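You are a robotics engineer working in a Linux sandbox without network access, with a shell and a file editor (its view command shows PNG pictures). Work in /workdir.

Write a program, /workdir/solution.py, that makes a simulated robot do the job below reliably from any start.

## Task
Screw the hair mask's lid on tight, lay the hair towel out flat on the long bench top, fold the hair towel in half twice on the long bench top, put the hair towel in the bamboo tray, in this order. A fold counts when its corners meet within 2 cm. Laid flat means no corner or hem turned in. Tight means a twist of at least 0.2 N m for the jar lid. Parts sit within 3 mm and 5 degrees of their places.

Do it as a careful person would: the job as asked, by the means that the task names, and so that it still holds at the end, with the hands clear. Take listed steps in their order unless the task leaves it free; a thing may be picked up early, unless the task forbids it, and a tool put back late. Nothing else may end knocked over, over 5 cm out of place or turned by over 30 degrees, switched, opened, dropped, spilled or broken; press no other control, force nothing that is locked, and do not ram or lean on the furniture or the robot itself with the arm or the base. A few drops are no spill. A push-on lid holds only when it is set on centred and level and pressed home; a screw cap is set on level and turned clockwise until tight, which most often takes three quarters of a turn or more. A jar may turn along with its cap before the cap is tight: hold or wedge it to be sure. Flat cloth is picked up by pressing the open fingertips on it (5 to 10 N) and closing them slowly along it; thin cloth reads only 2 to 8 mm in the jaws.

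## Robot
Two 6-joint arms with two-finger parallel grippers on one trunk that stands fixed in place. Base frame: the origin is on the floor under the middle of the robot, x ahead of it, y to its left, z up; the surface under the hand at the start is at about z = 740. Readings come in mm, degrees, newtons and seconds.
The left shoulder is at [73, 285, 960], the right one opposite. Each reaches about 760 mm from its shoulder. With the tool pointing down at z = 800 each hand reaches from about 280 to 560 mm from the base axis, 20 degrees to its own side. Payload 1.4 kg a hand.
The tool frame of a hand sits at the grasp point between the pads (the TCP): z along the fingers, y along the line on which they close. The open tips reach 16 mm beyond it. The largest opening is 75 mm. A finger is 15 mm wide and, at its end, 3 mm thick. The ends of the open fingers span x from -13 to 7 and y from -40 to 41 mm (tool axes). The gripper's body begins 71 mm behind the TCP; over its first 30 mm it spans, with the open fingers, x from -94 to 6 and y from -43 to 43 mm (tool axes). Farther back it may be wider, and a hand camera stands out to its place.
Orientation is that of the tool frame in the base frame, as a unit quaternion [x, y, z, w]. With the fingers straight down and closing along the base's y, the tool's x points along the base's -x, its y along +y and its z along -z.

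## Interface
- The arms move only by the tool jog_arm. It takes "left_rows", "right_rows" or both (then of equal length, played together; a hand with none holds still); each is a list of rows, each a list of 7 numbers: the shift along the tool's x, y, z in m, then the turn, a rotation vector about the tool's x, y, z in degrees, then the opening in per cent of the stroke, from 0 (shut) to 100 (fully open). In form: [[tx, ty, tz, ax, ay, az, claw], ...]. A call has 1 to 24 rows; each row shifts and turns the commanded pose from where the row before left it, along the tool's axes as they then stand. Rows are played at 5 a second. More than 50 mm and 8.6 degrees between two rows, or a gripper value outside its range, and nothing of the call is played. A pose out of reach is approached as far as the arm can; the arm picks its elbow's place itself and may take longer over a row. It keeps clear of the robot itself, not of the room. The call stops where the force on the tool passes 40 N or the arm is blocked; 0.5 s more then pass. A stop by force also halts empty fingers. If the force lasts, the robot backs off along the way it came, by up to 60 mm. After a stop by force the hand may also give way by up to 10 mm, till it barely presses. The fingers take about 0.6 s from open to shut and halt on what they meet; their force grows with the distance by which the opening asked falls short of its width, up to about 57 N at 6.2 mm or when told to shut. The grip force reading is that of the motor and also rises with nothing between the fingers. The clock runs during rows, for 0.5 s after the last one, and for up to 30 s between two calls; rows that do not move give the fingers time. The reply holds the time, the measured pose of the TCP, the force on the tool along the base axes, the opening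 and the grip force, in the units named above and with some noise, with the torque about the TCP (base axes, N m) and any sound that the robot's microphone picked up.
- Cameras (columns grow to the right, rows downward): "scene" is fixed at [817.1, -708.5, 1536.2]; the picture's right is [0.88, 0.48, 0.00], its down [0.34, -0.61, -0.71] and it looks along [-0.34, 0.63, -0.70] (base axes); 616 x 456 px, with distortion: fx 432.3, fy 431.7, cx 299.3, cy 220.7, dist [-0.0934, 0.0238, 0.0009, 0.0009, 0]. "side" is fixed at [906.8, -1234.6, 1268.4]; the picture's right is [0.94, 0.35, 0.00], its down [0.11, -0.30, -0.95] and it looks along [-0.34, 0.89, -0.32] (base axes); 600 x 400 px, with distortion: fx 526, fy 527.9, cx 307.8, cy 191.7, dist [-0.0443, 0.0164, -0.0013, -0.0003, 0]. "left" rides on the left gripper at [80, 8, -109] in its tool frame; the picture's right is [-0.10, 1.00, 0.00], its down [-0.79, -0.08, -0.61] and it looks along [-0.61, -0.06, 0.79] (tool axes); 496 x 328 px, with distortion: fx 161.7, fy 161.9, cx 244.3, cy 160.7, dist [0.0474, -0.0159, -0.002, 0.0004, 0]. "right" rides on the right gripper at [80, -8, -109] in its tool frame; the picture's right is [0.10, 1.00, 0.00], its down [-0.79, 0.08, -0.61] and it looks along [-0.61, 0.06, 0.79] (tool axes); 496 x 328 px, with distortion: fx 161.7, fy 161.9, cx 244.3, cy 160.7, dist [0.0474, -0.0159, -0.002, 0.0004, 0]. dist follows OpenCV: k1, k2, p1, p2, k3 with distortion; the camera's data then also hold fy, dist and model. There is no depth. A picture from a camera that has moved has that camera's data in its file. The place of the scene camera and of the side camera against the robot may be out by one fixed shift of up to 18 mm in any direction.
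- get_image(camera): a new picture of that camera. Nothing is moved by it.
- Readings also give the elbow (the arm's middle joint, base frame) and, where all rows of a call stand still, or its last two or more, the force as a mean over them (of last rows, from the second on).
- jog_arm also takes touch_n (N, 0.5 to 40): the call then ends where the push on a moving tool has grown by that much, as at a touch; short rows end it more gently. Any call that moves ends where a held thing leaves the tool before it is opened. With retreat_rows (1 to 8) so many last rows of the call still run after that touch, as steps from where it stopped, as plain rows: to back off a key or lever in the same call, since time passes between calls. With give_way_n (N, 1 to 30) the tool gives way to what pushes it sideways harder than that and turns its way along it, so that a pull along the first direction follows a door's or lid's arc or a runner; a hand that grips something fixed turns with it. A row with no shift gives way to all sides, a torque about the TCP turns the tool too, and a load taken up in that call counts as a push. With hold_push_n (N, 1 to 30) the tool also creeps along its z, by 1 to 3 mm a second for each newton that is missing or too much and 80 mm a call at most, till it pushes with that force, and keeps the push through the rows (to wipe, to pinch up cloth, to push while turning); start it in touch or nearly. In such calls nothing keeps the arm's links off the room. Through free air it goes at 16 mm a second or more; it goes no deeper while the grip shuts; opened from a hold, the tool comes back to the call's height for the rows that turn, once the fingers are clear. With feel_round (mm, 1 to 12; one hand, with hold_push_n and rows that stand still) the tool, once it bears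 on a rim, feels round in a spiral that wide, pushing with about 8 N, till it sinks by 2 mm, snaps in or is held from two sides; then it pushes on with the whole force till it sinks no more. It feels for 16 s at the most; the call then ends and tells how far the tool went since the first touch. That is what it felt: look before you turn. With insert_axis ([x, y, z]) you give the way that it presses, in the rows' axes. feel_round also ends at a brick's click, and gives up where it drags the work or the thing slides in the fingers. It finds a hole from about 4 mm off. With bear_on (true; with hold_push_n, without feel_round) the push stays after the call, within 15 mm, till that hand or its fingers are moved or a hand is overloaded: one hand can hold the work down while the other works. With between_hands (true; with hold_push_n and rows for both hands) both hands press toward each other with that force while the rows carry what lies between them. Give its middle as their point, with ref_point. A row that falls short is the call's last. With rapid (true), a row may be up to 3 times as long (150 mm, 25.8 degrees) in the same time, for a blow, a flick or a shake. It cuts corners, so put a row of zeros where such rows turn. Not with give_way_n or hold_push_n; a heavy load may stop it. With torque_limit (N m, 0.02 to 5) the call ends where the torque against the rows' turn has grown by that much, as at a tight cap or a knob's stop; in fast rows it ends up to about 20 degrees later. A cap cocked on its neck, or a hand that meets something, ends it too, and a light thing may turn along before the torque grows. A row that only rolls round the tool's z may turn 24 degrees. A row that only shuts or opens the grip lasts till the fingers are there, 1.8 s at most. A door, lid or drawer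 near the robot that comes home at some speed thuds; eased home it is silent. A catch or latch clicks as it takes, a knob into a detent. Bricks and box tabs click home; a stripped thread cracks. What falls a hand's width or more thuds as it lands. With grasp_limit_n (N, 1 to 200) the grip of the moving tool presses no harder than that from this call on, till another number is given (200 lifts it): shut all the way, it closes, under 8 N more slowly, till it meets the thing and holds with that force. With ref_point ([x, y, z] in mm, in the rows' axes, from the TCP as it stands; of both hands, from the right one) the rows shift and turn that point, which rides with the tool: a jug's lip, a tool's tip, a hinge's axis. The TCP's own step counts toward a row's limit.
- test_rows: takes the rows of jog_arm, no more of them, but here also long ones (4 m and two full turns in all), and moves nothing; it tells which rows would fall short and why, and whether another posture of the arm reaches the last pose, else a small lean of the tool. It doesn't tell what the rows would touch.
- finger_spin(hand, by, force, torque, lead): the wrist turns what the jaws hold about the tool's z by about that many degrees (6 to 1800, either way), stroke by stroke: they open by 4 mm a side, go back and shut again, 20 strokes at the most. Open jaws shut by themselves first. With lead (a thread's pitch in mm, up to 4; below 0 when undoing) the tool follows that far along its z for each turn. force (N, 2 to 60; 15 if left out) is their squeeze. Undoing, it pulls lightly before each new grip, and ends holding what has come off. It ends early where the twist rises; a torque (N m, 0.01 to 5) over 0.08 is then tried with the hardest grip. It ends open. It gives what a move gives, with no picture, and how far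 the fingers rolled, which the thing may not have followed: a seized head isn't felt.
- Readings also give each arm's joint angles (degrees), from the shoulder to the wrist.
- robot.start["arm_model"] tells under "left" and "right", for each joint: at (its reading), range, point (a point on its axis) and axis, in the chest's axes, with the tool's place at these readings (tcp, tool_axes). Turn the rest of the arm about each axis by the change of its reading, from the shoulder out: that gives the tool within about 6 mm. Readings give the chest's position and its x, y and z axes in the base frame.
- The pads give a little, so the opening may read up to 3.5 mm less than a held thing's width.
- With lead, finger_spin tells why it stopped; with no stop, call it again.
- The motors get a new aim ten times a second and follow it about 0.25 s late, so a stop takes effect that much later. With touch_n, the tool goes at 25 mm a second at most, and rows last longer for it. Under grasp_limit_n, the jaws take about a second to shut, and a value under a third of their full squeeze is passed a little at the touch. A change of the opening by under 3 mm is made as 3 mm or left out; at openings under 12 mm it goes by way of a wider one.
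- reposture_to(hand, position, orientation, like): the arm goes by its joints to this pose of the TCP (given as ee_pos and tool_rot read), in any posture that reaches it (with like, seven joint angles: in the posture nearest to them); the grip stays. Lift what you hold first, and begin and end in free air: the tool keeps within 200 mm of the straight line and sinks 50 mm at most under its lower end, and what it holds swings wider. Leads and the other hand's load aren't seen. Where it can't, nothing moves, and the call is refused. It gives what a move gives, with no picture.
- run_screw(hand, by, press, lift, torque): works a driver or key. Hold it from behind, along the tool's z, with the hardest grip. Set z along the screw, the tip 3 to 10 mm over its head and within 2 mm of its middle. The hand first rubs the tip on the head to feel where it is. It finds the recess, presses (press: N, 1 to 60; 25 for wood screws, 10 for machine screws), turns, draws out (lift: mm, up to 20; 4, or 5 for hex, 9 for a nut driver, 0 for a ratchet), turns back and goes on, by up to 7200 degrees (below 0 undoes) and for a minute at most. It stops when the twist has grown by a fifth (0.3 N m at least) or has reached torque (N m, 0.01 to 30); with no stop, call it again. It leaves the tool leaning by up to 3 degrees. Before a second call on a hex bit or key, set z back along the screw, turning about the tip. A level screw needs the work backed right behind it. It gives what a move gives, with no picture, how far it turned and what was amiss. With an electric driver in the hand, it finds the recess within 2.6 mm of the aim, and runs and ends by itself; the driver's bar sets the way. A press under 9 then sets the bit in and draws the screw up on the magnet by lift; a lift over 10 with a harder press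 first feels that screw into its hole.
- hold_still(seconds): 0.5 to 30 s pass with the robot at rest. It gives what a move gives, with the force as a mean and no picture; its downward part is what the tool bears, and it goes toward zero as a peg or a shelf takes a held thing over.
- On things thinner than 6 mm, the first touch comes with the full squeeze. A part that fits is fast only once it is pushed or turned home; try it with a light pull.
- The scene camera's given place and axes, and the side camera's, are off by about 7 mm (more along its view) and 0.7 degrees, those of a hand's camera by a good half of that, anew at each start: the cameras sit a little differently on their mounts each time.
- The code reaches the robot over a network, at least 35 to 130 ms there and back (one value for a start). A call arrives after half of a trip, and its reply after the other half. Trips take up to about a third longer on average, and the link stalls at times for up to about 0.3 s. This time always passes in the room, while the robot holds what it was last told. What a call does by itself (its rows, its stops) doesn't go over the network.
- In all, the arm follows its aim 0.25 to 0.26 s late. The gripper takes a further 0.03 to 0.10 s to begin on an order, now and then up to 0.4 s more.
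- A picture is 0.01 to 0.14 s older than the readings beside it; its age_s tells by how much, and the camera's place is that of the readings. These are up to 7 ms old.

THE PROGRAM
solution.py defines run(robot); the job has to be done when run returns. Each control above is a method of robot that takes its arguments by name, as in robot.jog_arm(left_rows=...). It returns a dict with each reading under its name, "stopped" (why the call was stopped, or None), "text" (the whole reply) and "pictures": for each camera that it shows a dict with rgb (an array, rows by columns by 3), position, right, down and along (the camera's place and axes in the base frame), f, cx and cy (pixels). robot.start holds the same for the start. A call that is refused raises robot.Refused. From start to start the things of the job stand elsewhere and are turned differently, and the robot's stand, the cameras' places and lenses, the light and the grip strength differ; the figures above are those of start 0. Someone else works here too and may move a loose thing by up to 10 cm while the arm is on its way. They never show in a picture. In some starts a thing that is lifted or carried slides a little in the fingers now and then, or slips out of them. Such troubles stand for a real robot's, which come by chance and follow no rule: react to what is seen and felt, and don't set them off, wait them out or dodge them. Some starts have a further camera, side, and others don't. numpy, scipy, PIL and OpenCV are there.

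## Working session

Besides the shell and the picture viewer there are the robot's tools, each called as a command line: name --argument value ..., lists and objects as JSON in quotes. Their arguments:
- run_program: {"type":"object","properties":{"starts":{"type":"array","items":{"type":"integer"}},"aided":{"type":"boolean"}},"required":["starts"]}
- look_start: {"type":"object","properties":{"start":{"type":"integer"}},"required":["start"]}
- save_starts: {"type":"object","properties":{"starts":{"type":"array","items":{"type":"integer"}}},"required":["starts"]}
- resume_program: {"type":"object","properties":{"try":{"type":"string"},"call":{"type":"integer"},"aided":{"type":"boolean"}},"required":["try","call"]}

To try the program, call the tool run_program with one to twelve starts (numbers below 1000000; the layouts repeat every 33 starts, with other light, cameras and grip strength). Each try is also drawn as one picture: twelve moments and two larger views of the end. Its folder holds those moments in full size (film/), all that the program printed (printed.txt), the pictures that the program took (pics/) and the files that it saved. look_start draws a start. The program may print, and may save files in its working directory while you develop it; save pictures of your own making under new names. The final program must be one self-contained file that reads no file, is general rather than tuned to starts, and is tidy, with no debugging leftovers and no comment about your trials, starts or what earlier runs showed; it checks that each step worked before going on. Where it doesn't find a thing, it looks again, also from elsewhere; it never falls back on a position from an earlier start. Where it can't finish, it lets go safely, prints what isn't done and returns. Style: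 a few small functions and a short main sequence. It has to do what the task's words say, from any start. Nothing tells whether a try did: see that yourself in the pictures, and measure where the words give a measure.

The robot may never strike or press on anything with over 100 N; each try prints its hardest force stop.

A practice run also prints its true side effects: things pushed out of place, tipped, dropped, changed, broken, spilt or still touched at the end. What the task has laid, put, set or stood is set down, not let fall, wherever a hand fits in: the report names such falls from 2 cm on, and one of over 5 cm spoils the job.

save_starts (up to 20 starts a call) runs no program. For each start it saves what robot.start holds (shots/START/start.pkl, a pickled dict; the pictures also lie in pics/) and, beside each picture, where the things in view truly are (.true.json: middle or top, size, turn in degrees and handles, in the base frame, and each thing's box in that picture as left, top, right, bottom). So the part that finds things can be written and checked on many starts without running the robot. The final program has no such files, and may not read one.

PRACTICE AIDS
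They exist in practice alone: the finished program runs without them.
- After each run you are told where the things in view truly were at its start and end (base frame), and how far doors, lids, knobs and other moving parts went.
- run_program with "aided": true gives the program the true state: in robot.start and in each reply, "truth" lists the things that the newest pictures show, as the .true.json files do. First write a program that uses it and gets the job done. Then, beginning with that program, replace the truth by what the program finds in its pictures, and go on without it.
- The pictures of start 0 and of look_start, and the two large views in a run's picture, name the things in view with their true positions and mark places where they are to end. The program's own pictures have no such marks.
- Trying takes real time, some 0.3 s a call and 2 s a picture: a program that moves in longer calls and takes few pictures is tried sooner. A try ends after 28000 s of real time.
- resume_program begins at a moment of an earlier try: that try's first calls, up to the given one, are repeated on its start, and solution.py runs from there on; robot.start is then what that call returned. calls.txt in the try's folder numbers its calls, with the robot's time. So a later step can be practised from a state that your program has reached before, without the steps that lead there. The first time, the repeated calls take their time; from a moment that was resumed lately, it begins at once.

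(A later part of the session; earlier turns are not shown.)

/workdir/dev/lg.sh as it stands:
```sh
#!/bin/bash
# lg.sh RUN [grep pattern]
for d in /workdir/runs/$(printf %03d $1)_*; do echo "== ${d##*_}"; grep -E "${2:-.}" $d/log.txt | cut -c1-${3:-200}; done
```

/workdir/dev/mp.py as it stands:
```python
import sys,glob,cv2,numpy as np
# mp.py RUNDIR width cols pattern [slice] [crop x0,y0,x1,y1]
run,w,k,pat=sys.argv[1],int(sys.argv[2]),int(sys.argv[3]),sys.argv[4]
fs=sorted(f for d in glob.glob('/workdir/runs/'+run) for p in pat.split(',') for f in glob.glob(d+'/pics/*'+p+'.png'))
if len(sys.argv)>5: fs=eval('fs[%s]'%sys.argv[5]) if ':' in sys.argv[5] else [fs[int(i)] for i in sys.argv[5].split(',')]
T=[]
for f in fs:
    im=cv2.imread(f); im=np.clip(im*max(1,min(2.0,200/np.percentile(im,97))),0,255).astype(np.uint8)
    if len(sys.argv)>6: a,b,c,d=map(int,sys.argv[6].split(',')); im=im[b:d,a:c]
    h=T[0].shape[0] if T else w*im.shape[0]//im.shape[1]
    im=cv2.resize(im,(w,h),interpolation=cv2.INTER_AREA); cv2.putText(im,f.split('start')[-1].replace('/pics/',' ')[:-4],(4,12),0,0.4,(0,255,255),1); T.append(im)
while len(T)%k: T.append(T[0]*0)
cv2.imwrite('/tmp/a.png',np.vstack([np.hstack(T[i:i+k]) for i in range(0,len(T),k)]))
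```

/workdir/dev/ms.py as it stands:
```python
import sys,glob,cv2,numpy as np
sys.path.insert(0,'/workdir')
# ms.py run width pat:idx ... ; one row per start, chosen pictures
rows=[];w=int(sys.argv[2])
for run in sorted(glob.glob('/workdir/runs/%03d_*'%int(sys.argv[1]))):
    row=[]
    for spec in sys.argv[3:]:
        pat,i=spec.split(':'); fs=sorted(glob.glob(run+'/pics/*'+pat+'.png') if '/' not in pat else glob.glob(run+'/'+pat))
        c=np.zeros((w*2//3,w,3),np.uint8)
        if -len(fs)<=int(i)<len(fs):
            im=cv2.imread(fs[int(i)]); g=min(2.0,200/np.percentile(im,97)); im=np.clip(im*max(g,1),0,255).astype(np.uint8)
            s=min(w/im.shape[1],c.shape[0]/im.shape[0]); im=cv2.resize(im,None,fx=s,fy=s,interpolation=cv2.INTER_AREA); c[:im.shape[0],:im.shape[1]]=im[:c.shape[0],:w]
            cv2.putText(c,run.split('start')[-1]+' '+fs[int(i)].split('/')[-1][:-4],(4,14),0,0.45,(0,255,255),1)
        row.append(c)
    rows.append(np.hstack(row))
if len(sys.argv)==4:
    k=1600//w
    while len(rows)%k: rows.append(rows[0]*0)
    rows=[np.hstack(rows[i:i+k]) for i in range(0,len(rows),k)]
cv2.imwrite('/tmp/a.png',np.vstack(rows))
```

```bash
cd /workdir; dev/lg.sh 26 . 130 | grep -v stretch; python3 dev/ms.py 26 400 right:-2 left:-1 right:-1 scene:-1
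```

```text
== start13
site [ 540. -130.  740.] 10
end right [ 540.3 -273.7] [ 565.4 -292.7] corner 0 off [18.7 11.7] z 3
end right [ 543.4 -274.7] [ 566.6 -295.2] corner 0 off [15.6 12.7] z 3
pinch [('right', 9.7, 4)]
hang [14 t22 r37] towel (538,23,515) (554,44,467) (613,30,219) (542,23,231) 0.12 top 584.0
tail [16 t28 r51] towel (543,-435,101) (553,-407,46) (625,-210,3) (565,-226,27) 0.3 top 163.0
end left [ 646. -264.] [ 637.5 -286.5] corner 2 off [-21.  54.] z 3
ERROR body.move({arm: facing(arm, at(point + 25 * heading(yaw), height), yaw, 5) File "/workdir/dev/src/e_towel.py", line 142, in 
== start14
site [480. -50. 740.] 20
end right [ 629.2 -233.3] [ 634.6 -265.4] corner 0 off [10.8 -5.7] z 12
end right [ 628.6 -233.4] [ 634.2 -265. ] corner 0 off [11.4 -5.6] z 12
   STOP 32 stopped in row 5 (right hand): the held thing left the tool; the commanded pose 
pinch [('right', 8.8, 19)]
hang [35 t52 r69] towel (485,99,505) (458,152,400) (567,95,119) (417,122,175) 0.12 top 552.0
tail [37 t58 r84] towel (469,-360,94) (558,-270,19) (565,-17,3) (407,-142,5) 0.51 top 135.0
end left [552. -24.] [540.9 -51.2] corner 2 off [13.  7.] z 3
end left [552.9 -25.2] [545.7 -54.3] corner 2 off [12.1  8.2] z 3
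pinch [('left', 3.6, 26)]
apart 328
taken [45 t75 r116] towel (470,-360,95) (562,-261,25) (547,-41,1) (408,-142,10) 0.5 top 135.0
hang [48 t83 r132] towel (452,-194,47) (496,-148,129) (494,-196,488) (485,-168,290) 0.1 top 512.0
tail [50 t89 r151] towel (440,-164,3) (516,7,3) (462,277,90) (430,164,17) 0.55 top 117.0
end right [ 440. -162.] [ 450.8 -131.7] corner 0 off [ 0. -1.] z 3
end right [ 440.8 -159.7] [ 451.5 -130. ] corner 0 off [-0.8 -3.3] z 3
pinch [('right', 6.2, 1)]
apart 412
taken [60 t107 r184] towel (432,-142,2) (516,7,3) (463,278,90) (430,164,17) 0.5 top 117.0
diagonal [67 t117 r212] towel (642,-239,270) (640,-106,117) (478,198,270) (501,70,125) 0.2 top 298.0
flaps [71 t126 r244] towel (419,-316,9) (590,-134,14) (279,136,3) (469,61,3) 0.6 top 31.0
end left [465.8  58.7] [439.4  40.6] corner 3 off [3.2 2.3] z 3
end left [465.4  56.6] [438.7  38.9] corner 3 off [3.6 4.4] z 3
pinch [('left', 4.3, 1)]
edge [84 t149 r331] towel (403,-265,293) (400,-88,159) (204,107,157) (307,81,290) 0.23 top 317.0
laid [85 t154 r343] towel (630,-179,1) (481,-58,3) (348,172,7) (539,162,4) 0.44 top 31.0
released [88 t158 r353] towel (638,-212,3) (482,-55,3) (348,172,7) (545,200,6) 0.46 top 29.0
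== start15
site [ 490. -120.  740.] 20
end right [ 525.7 -304.8] [ 546.8 -329.4] corner 0 off [35.3  6.8] z 3
end right [ 554.8 -305.4] [ 577.7 -328.4] corner 0 off [6.2 7.4] z 3
end right [ 543.7 -306.4] [ 567.1 -329.1] corner 0 off [17.3  8.4] z 3
pinch [('right', 8.6, 5)]
hang [12 t27 r52] towel (481,40,517) (555,38,463) (529,3,192) (484,-15,224) 0.1 top 586.0
tail [14 t33 r67] towel (491,-426,93) (553,-496,9) (503,-222,7) (457,-257,3) 0.33 top 162.0
end left [ 522. -220.] [ 525.9 -246.2] corner 2 off [-19.  -2.] z 7
end left [ 617.9 -262.2] [ 605.1 -292.7] corner 2 off [-114.9   40.2] z 7
ERROR body.move({arm: facing(arm, at(point + 25 * heading(yaw), height), yaw, 5) File "/workdir/dev/src/e_towel.py", line 142, in 
== start5
site [510. -80. 740.] 20
end right [ 585.3 -292.4] [ 607.4 -316. ] corner 0 off [15.7  7.4] z 4
pinch [('right', 9.0, 13)]
hang [9 t20 r39] towel (518,53,510) (548,80,425) (552,60,165) (505,-8,194) 0.11 top 567.0
tail [11 t26 r55] towel (502,-395,102) (553,-300,41) (578,-98,3) (508,-211,2) 0.3 top 150.0
end left [538. -98.] [ 541.8 -125. ] corner 2 off [40.  0.] z 3
end left [ 557.8 -105. ] [ 559.9 -134. ] corner 2 off [20.2  7. ] z 3
end left [ 587.9 -124. ] [ 573.  -154.1] corner 2 off [-9.9 26. ] z 3
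end left [ 581.  -172.1] [ 567.  -203.5] corner 2 off [-3.  74.1] z 3
end left [ 589.  -229.5] [ 574.8 -259.5] corner 1 off [-36.  -70.5] z 41
ERROR File "/workdir/dev/src/e_towel.py", line 197, in open_out File "/workdir/dev/src/e_towel.py", line 174, in hold_diagonal Fil
```

View /tmp/a.png

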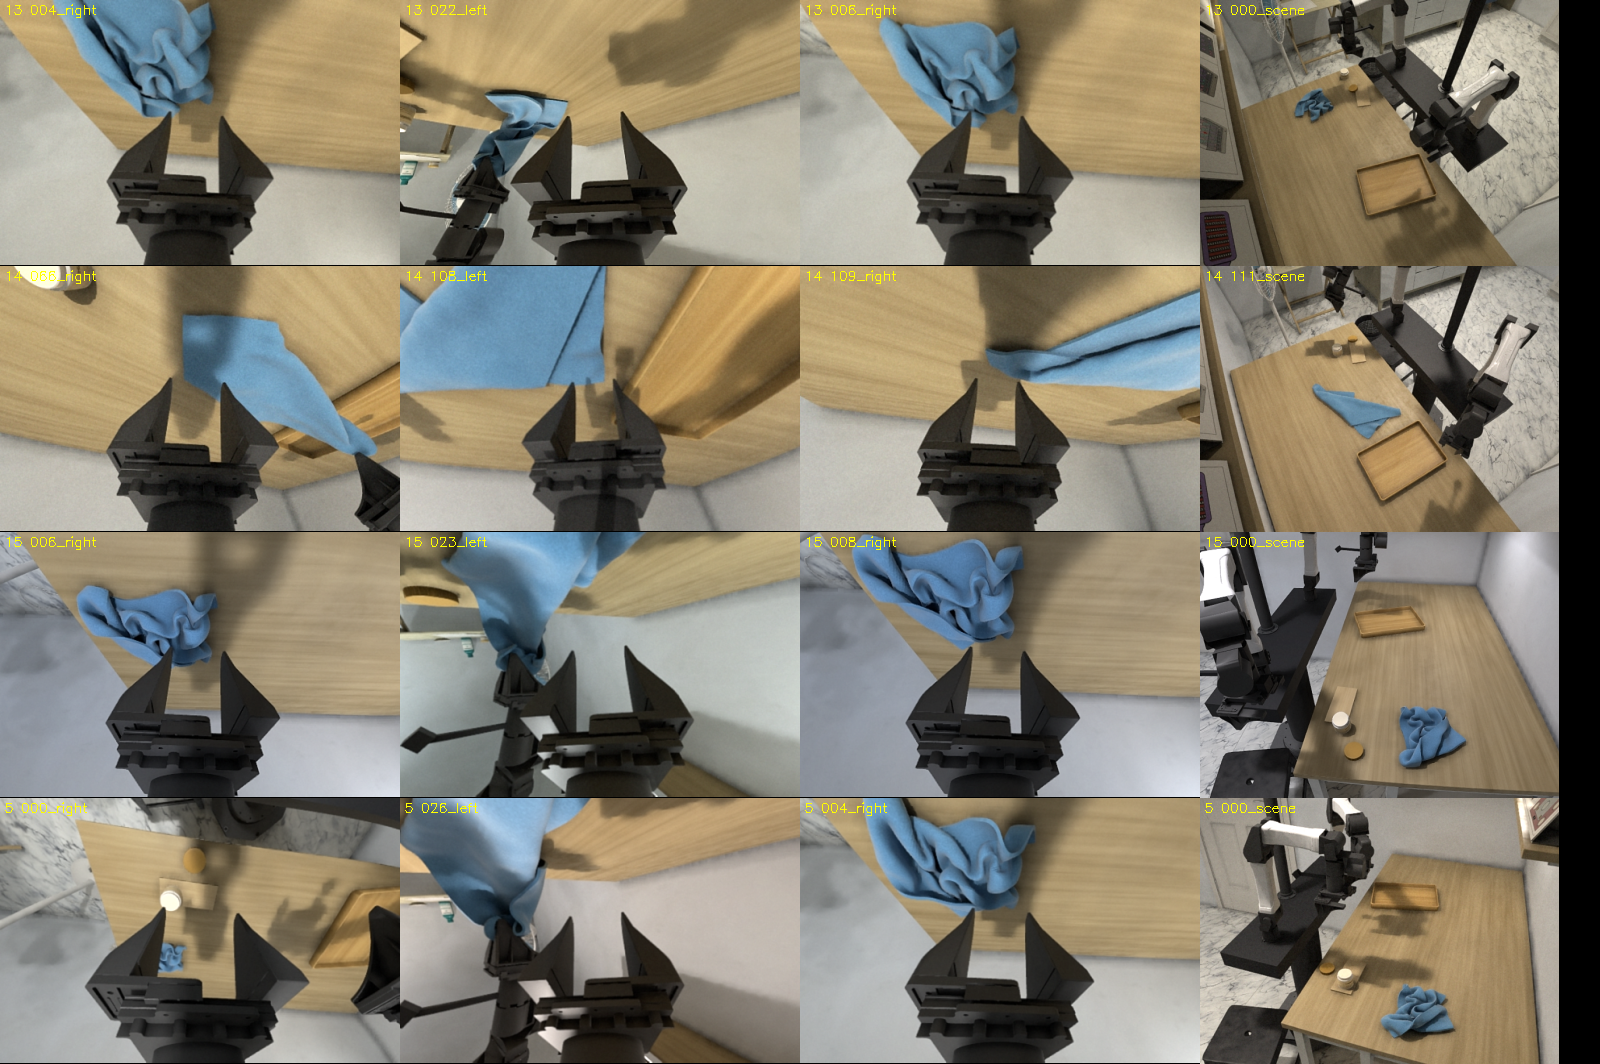

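```bash
cd /workdir; grep -E "stretch|^edge|^diag" runs/026_start14/log.txt | cut -c1-100; python3 dev/mp.py 026_start14 496 3 left -5:; cp /tmp/a.png /tmp/b.png; ls runs/026_start14/film; sed -n '82,86p' runs/026_start14/calls.txt
```

```text
   stretch 192 192.0999359345313 [3.2, 5.6]
   stretch 204 203.03913961507783 [3.2, 5.6]
   stretch 216 214.1208654516013 [3.2, 5.6]
   stretch 228 223.8304125612338 [3.2, 5.6]
   stretch 240 231.07467938954187 [3.2, 5.7]
   stretch 252 236.7082465940601 [3.2, 5.9]
diagonal [67 t117 r212] towel (642,-239,270) (640,-106,117) (478,198,270) (501,70,125) 0.2 top 298.0
   stretch 167 165.23798856275684 [4.3, 5.6]
   stretch 179 173.30449350101975 [4.3, 5.7]
   stretch 191 175.83573011004623 [4.3, 5.9]
edge [84 t149 r331] towel (403,-265,293) (400,-88,159) (204,107,157) (307,81,290) 0.23 top 317.0
00_0s.png
01_13s.png
02_23s.png
03_40s.png
04_52s.png
05_63s.png
06_83s.png
07_95s.png
08_113s.png
09_128s.png
10_154s.png
11_161s.png
82 146.8 s jog_arm
83 147.8 s jog_arm
84 148.8 s jog_arm
85 153.7 s jog_arm
86 154.7 s jog_arm
```

View /tmp/a.png

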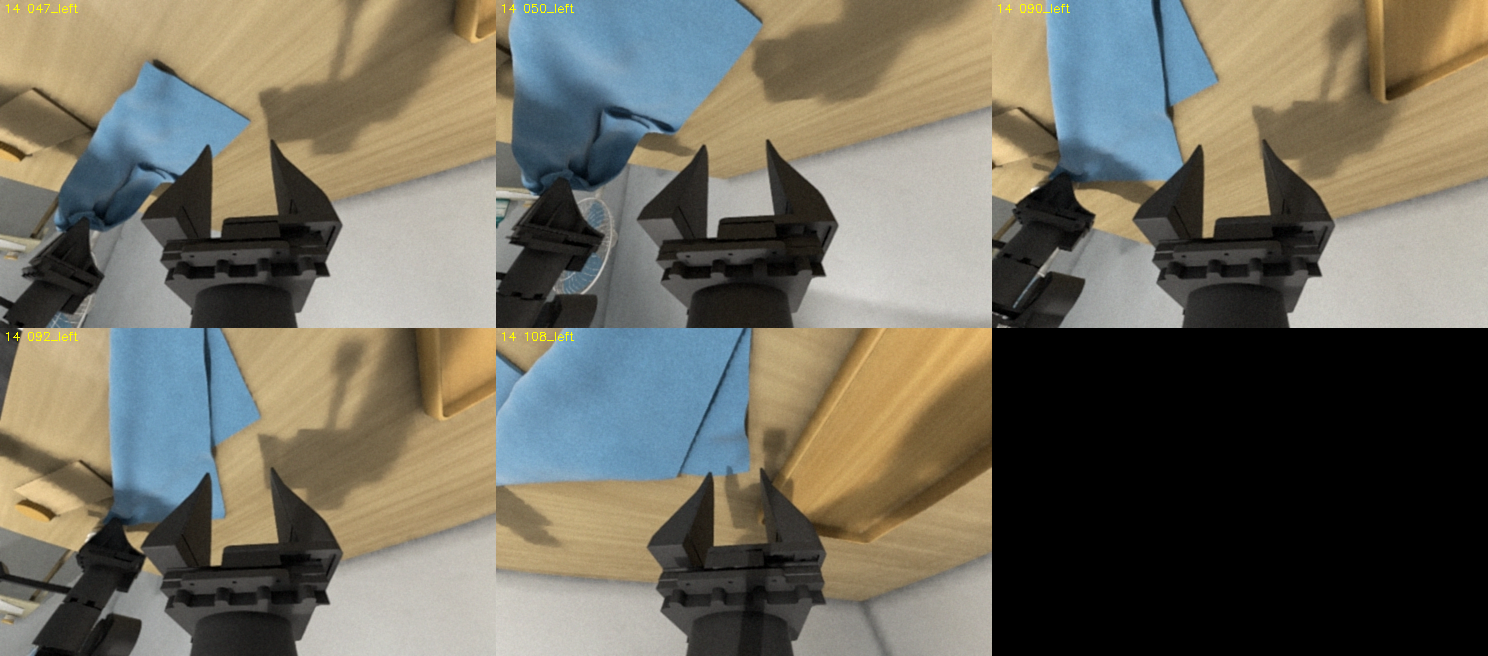

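```bash
cd /workdir; ls; ls dev dev/src; cat dev/src/a_core.py
```

```text
dev
pics
runs
sheet.py
shots
solution.py
start0
dev:
__pycache__
cache
cal.py
cam.py
dv.py
fake.py
fit0.py
fit1.py
job_jar.py
jp.py
lg.sh
lib0.py
lidfit.py
mp.py
ms.py
ps.py
src
stiff.py
t_cal2.py
t_dry.py
t_dry2.py
t_extra.py
t_find.py
t_ortho.py
t_site.py
t_truthfit.py
t_votes.py
tips.py
tw.py
tw_old.py

dev/src:
a_core.py
b_sight.py
c_room.py
d_jar.py
e_towel.py
"""Screw the hair mask's lid on, lay the towel flat, fold it twice and put it in the tray.

Lengths are in mm and angles in degrees, in the robot's base frame.
"""
import itertools
import re

import cv2
import numpy as np
from scipy.ndimage import map_coordinates
from scipy.optimize import least_squares
from scipy.spatial.transform import Rotation

BENCH_Z = 740.0
UP = np.array([0.0, 0.0, 1.0])


class Trouble(Exception):
    """A step cannot be carried out."""


# ------------------------------------------------------------------ geometry

def turn(axis, degrees):
    """Rotation matrix about the x (0), y (1) or z (2) axis."""
    c, s = np.cos(np.radians(degrees)), np.sin(np.radians(degrees))
    i, j = (axis + 1) % 3, (axis + 2) % 3
    m = np.eye(3)
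    m[i, i], m[i, j], m[j, i], m[j, j] = c, -s, s, c
    return m


def rotation(vector):
    return Rotation.from_rotvec(vector, degrees=True).as_matrix()


def rotation_vector(matrix):
    return Rotation.from_matrix(matrix).as_rotvec(degrees=True)


def norm(v):
    return np.linalg.norm(v, axis=-1)


def unit(v):
    return v / np.maximum(norm(v), 1e-9)[..., None]


def bearing(v):
    return np.degrees(np.arctan2(v[1], v[0]))


def heading(degrees):
    return turn(2, degrees)[:, 0]


def wrap(degrees, period=360):
    return (degrees + period / 2) % period - period / 2


def at(point, height):
    """The point at this height over the bench."""
    return np.array([point[0], point[1], BENCH_Z + height])


def flat(v):
    return np.array([v[0], v[1], 0.0])


# ---------------------------------------------------------------- kinematics

DOWN = np.diag([-1.0, 1.0, -1.0])
SHOULDER, UPPER_ARM, FOREARM, WRIST, ELBOW_BEND = 20.0, 264.0, 252.3, 73.9, 13.76
TOOL = np.array([44.0, 0.0, 166.4])
TIP = np.array([-3.0, 0.0, 16.0])
LOW = np.array([-140, -85, 24, -86, -84, -115])
HIGH = np.array([140, 112, 168, 86, 84, 115])
STIFFNESS = np.array([80, 80, 80, 10, 10, 10])
FRICTION = np.array([0.2, 0.55, 0.35, 0.25, 0.1, 0.33])


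def wrist_turn(pitch, side, roll):
    return turn(1, -pitch) @ turn(0, side) @ turn(2, roll) @ DOWN


def chain(base, q):
    """Places and axes of the six joints, then the fingertips' place and the tool's axes."""
    plane = turn(2, q[0])
    shoulder = base + plane[:, 0] * SHOULDER
    elbow = shoulder + plane @ turn(1, q[1])[:, 2] * UPPER_ARM
    wrist = elbow + plane @ turn(1, q[1] + q[2] - ELBOW_BEND)[:, 2] * FOREARM
    link = plane @ turn(1, q[1] + q[2] + q[3] - 180)
    centre = wrist - link[:, 2] * WRIST
    tool = link @ wrist_turn(0, q[4], q[5])
    places = np.array([base, shoulder, elbow, wrist, centre, centre])
    axes = np.array([UP, plane[:, 1], plane[:, 1], plane[:, 1], link[:, 0], -tool[:, 2]])
    return places, axes, centre + tool @ (TOOL + TIP), tool


def inverse(base, tip, tool):
    """Joint angles that put the fingertips there; beyond the reach the elbow is straight."""
    centre = tip - tool @ (TOOL + TIP) - base
    swing = bearing(centre)
    local = turn(2, -swing) @ tool
    side = np.degrees(np.arcsin(np.clip(local[1, 2], -1, 1)))
    pitch = np.degrees(np.arctan2(local[0, 2], -local[2, 2]))
    roll = bearing(wrist_turn(pitch, side, 0).T @ local @ [1, 0, 0] * [1, -1, 0])
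    out = norm(centre[:2]) - SHOULDER - WRIST * np.sin(np.radians(pitch))
    up = centre[2] + WRIST * np.cos(np.radians(pitch))
    cosine = (out ** 2 + up ** 2 - UPPER_ARM ** 2 - FOREARM ** 2) / (2 * UPPER_ARM * FOREARM)
    bend = np.arccos(np.clip(cosine, -1, 1))
    lean = np.degrees(np.arctan2(out, up)
                      - np.arctan2(FOREARM * np.sin(bend), UPPER_ARM + FOREARM * np.cos(bend)))
    elbow = np.degrees(bend) + ELBOW_BEND
    return np.array([swing, lean, elbow, 180 - pitch - lean - elbow, side, roll])


def leaning(yaw, tilt):
    """The tool pointing down and toward yaw, with both fingertips at one height."""
    return turn(2, yaw) @ turn(1, -tilt) @ DOWN


def yaw_of(tool):
    return bearing(tool[:, 1]) - 90


def tilt_of(tool):
    return np.degrees(np.arccos(np.clip(-tool[2, 2], -1, 1)))


class Arm:
    """One arm. Its poses are those of the point between the fingertips, as they truly are."""

    def __init__(self, name):
        self.name = name
        self.sign = 1 if name == 'left' else -1
        self.base = np.array([60.0, 300.0 * self.sign, 960.0])
        self.offset = np.zeros(6)
        self.grip = 75.0

    def read(self, reply):
        tool = Rotation.from_quat(reply[self.name + '_tool_rot']).as_matrix()
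        self.read_pose = np.array(reply[self.name + '_ee_pos']), tool
        self.q = inverse(self.base, self.read_pose[0] + tool @ TIP, tool) + self.offset
        self.tip, self.tool = chain(self.base, self.q)[2:]
        self.gap = reply[self.name + '_finger_gap']
        self.force = np.array(reply[self.name + '_contact_force'])
        self.torque = np.array(reply[self.name + '_wrist_torque'])

    def rest(self):
        """Take the measured pose as the commanded one."""
        self.sent, self.aim, self.trim = self.read_pose, self.q, np.zeros(6)

    def goal(self):
        return chain(self.base, self.aim)[2:]

    def leeway(self, q):
        """Degrees to the nearest joint limit."""
        return min((q - self.offset - LOW).min(), (HIGH - q + self.offset).min())

    def reaches(self, tip, tool, margin=2.0):
        return self.leeway(inverse(self.base, tip, tool)) > margin

    def pose(self, tip, pitch=0, roll=0, yaw=None, lift=0, side=0):
        """The pose with the pitch nearest to the one asked that is in reach, also when lifted."""
        for tilt in sorted(range(-20, 130), key=lambda other: abs(other - pitch)):
            tool = self.posed(tip, tilt, side, roll) if yaw is None else leaning(yaw, tilt)
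            if self.reaches(tip, tool) and (not lift or self.reaches(tip + lift * UP, tool)):
                return tip, tool
        raise Trouble('the %s hand cannot reach %s' % (self.name, tip.round()))

    def shifted(self, shift):
        """The aim moved by this much, with the wrist as it is where the reach allows."""
        return self.pose(self.goal()[0] + shift, round(180 - self.aim[1:4].sum()), self.aim[5], side=self.aim[4])

    def posed(self, tip, pitch, side=0.0, roll=0.0):
        """The tool's axes for wrist angles given against the arm's own plane."""
        wrist = wrist_turn(pitch, side, roll)
        way = (tip - self.base)[:2]
        skew = np.clip((wrist @ (TOOL + TIP))[1] / norm(way), -1, 1)
        return turn(2, bearing(way) - np.degrees(np.arcsin(skew))) @ wrist

    def line(self, start, end, shares):
        """Joint angles along the straight line between two postures."""
        tips = [chain(self.base, q)[2] for q in (start, end)]
        wrists = [np.array([180 - q[1:4].sum(), q[4], q[5]]) for q in (start, end)]
        path = []
        for share in shares:
            tip = tips[0] + share * (tips[1] - tips[0])
            wrist = wrists[0] + share * (wrists[1] - wrists[0])
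            for extra in range(0, 60, 2):
                q = inverse(self.base, tip, self.posed(tip, *(wrist + [extra, 0, 0])))
                if self.leeway(q) > min(0, self.leeway(start), self.leeway(end)) - 0.5:
                    break
            else:
                q = start + share * (end - start)
            path.append(q)
        return path

    def pushing(self, q, force):
        """How far the soft joints must be told beyond q to push with this force."""
        places, axes, tip, _ = chain(self.base, q)
        torques = np.cross(axes, (tip - places) / 1000) @ force
        return np.degrees(torques / STIFFNESS)

    def row(self, q, grip):
        """The row that takes the commanded pose to these joint angles."""
        tip, tool = chain(self.base, np.clip(q - self.offset, LOW - 2, HIGH + 2))[2:]
        place, (last_place, last_tool) = tip - tool @ TIP, self.sent
        shift, spin = last_tool.T @ (place - last_place), rotation_vector(last_tool.T @ tool)
        shift, spin = shift / max(1, norm(shift) / 49.5), spin / max(1, norm(spin) / 8.5)
        self.sent = last_place + last_tool @ shift, last_tool @ rotation(spin)
        return [*map(float, shift / 1000), *map(float, spin), float(np.clip(grip / 0.75, 0, 100))]


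# -------------------------------------------------------------------- motion

class Body:
    """Both arms, moved together."""

    def __init__(self, robot):
        self.robot = robot
        self.left, self.right = self.arms = Arm('left'), Arm('right')
        self.update(robot.start)
        for arm in self.arms:
            arm.rest()
            arm.grip = arm.gap if arm.gap > 15 else 0.0

    def other(self, arm):
        return self.left if arm is self.right else self.right

    def update(self, reply):
        self.reply = reply
        for arm in self.arms:
            arm.read(reply)

    def play(self, paths, **options):
        """Run lists of (joint angles, opening), one for each arm. True if nothing stopped it."""
        first = setbacks = 0
        while first < len(next(iter(paths.values()))):
            steps = {arm: [(arm.row(*step), arm.sent) for step in path[first:first + 24]]
                     for arm, path in paths.items()}
            self.update(self.robot.jog_arm(**options, **{
                arm.name + '_rows': [row for row, _ in steps[arm]] for arm in paths}))
            why = self.reply['stopped']
            short = dict(re.findall(r'(\w+) hand out of reach[^:]*: row (\d+)', self.reply['text']))
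            if why and 'left the tool' not in why:
                for arm in paths:
                    arm.rest()
                return False
            done = 24
            if why or short:
                # Thin cloth can read as lost while it is held, so the rest is played too.
                done = int(re.search(r'row (\d+)', why).group(1) if why else min(short.values(), key=int))
                setbacks += 1
                for arm in paths:
                    arm.sent = arm.read_pose if why or arm.name in short else steps[arm][done - 1][1]
            if setbacks > 8:
                for arm in paths:
                    arm.rest()
                raise Trouble('the arms cannot follow their way')
            first += max(1, done - bool(why))
        return True

    def allows(self, arm, tip, tool):
        """Whether the arm keeps clear of the robot itself in this pose."""
        tip, tool = chain(arm.base, inverse(arm.base, tip, tool) - arm.offset)[2:]
        place, axes = arm.sent
        row = [*axes.T @ (tip - tool @ TIP - place) / 1000, *rotation_vector(axes.T @ tool), 100]
        return 'would meet' not in self.robot.test_rows(**{arm.name + '_rows': [list(map(float, row))]})['text']

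    def move(self, routes, speed=200.0, smooth=False, push=0.0, spin=37.5, opening=None, rows=1, **options):
        """Take each arm along its route: a pose (tip, tool or None), or a list of poses."""
        legs = {}
        for arm, route in routes.items():
            stops = [arm.aim]
            for tip, tool in route if isinstance(route, list) else [route]:
                tool = chain(arm.base, stops[-1])[3] if tool is None else tool
                stops.append(inverse(arm.base, tip, tool))
                if arm.leeway(stops[-1]) < -3:
                    raise Trouble('the %s hand cannot reach %s' % (arm.name, tip.round()))
            legs[arm] = list(zip(stops, stops[1:]))
        lengths = np.max([[self.rows_needed(arm, *leg, speed, spin) for leg in legs[arm]]
                          for arm in legs], axis=0) + 1e-6
        count = max(rows, int(np.ceil(lengths.sum() * (1.5 if smooth else 1))))
        times = np.arange(1, count + 1) / count
        if smooth:
            times = times ** 2 * (3 - 2 * times)
        progress = np.interp(times * lengths.sum(), np.r_[0, lengths.cumsum()],
                             np.arange(len(lengths) + 1))
        paths = {}
        for arm in legs:
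            paths[arm] = []
            grips = np.linspace(arm.grip, arm.grip if opening is None else opening, count + 1)[1:]
            for along, arm.grip in zip(progress, grips):
                leg = min(int(along), len(lengths) - 1)
                q = arm.line(*legs[arm][leg], [along - leg])[0]
                moving = abs(q - arm.aim) > 0.03
                arm.trim = np.where(moving, FRICTION * np.sign(q - arm.aim), arm.trim)
                arm.aim = q
                paths[arm].append((q + arm.trim + arm.pushing(q, -push * UP), arm.grip))
        return self.play(paths, **options)

    @staticmethod
    def rows_needed(arm, start, end, speed, spin):
        poses = [chain(arm.base, q)[2:] for q in arm.line(start, end, np.linspace(0, 1, 5))]
        angle = 4 * max(norm(rotation_vector(a[1].T @ b[1])) for a, b in zip(poses, poses[1:]))
        return 5 * max(norm(poses[-1][0] - poses[0][0]) / speed, angle / spin)

    def settle(self, arms, within=1.5):
        """Creep on against the joints' friction till the readings agree with the aim."""
        for _ in range(4):
            late = [arm for arm in arms if norm(arm.goal()[0] - arm.tip) > within]
            if not late:
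                return
            for arm in late:
                miss = arm.aim - arm.q
                held = arm.trim + miss
                loose = FRICTION * np.sign(miss) * 0.8
                fresh = np.where(held * miss > loose * miss, held, loose)
                arm.trim = np.clip(np.where(abs(miss) > 0.08, fresh, arm.trim), -1.5, 1.5)
            self.play({arm: [(arm.aim + arm.trim, arm.grip)] for arm in late})

    def set_grip(self, openings, rows=1, push=0.0, **options):
        """Open or shut the fingers over so many rows, pushing down with this force."""
        paths = {}
        for arm, opening in openings.items():
            q = arm.aim + arm.trim + arm.pushing(arm.aim, -push * UP)
            paths[arm] = [(q, g) for g in np.linspace(arm.grip, opening, rows + 1)[1:]]
            arm.grip = opening
        return self.play(paths, **options)

    def press(self, arms, force):
        """Bear down with this force, without any other motion."""
        self.set_grip({arm: arm.grip for arm in arms}, 2, force)

    def wait(self, seconds):
        self.update(self.robot.hold_still(seconds=seconds))
```

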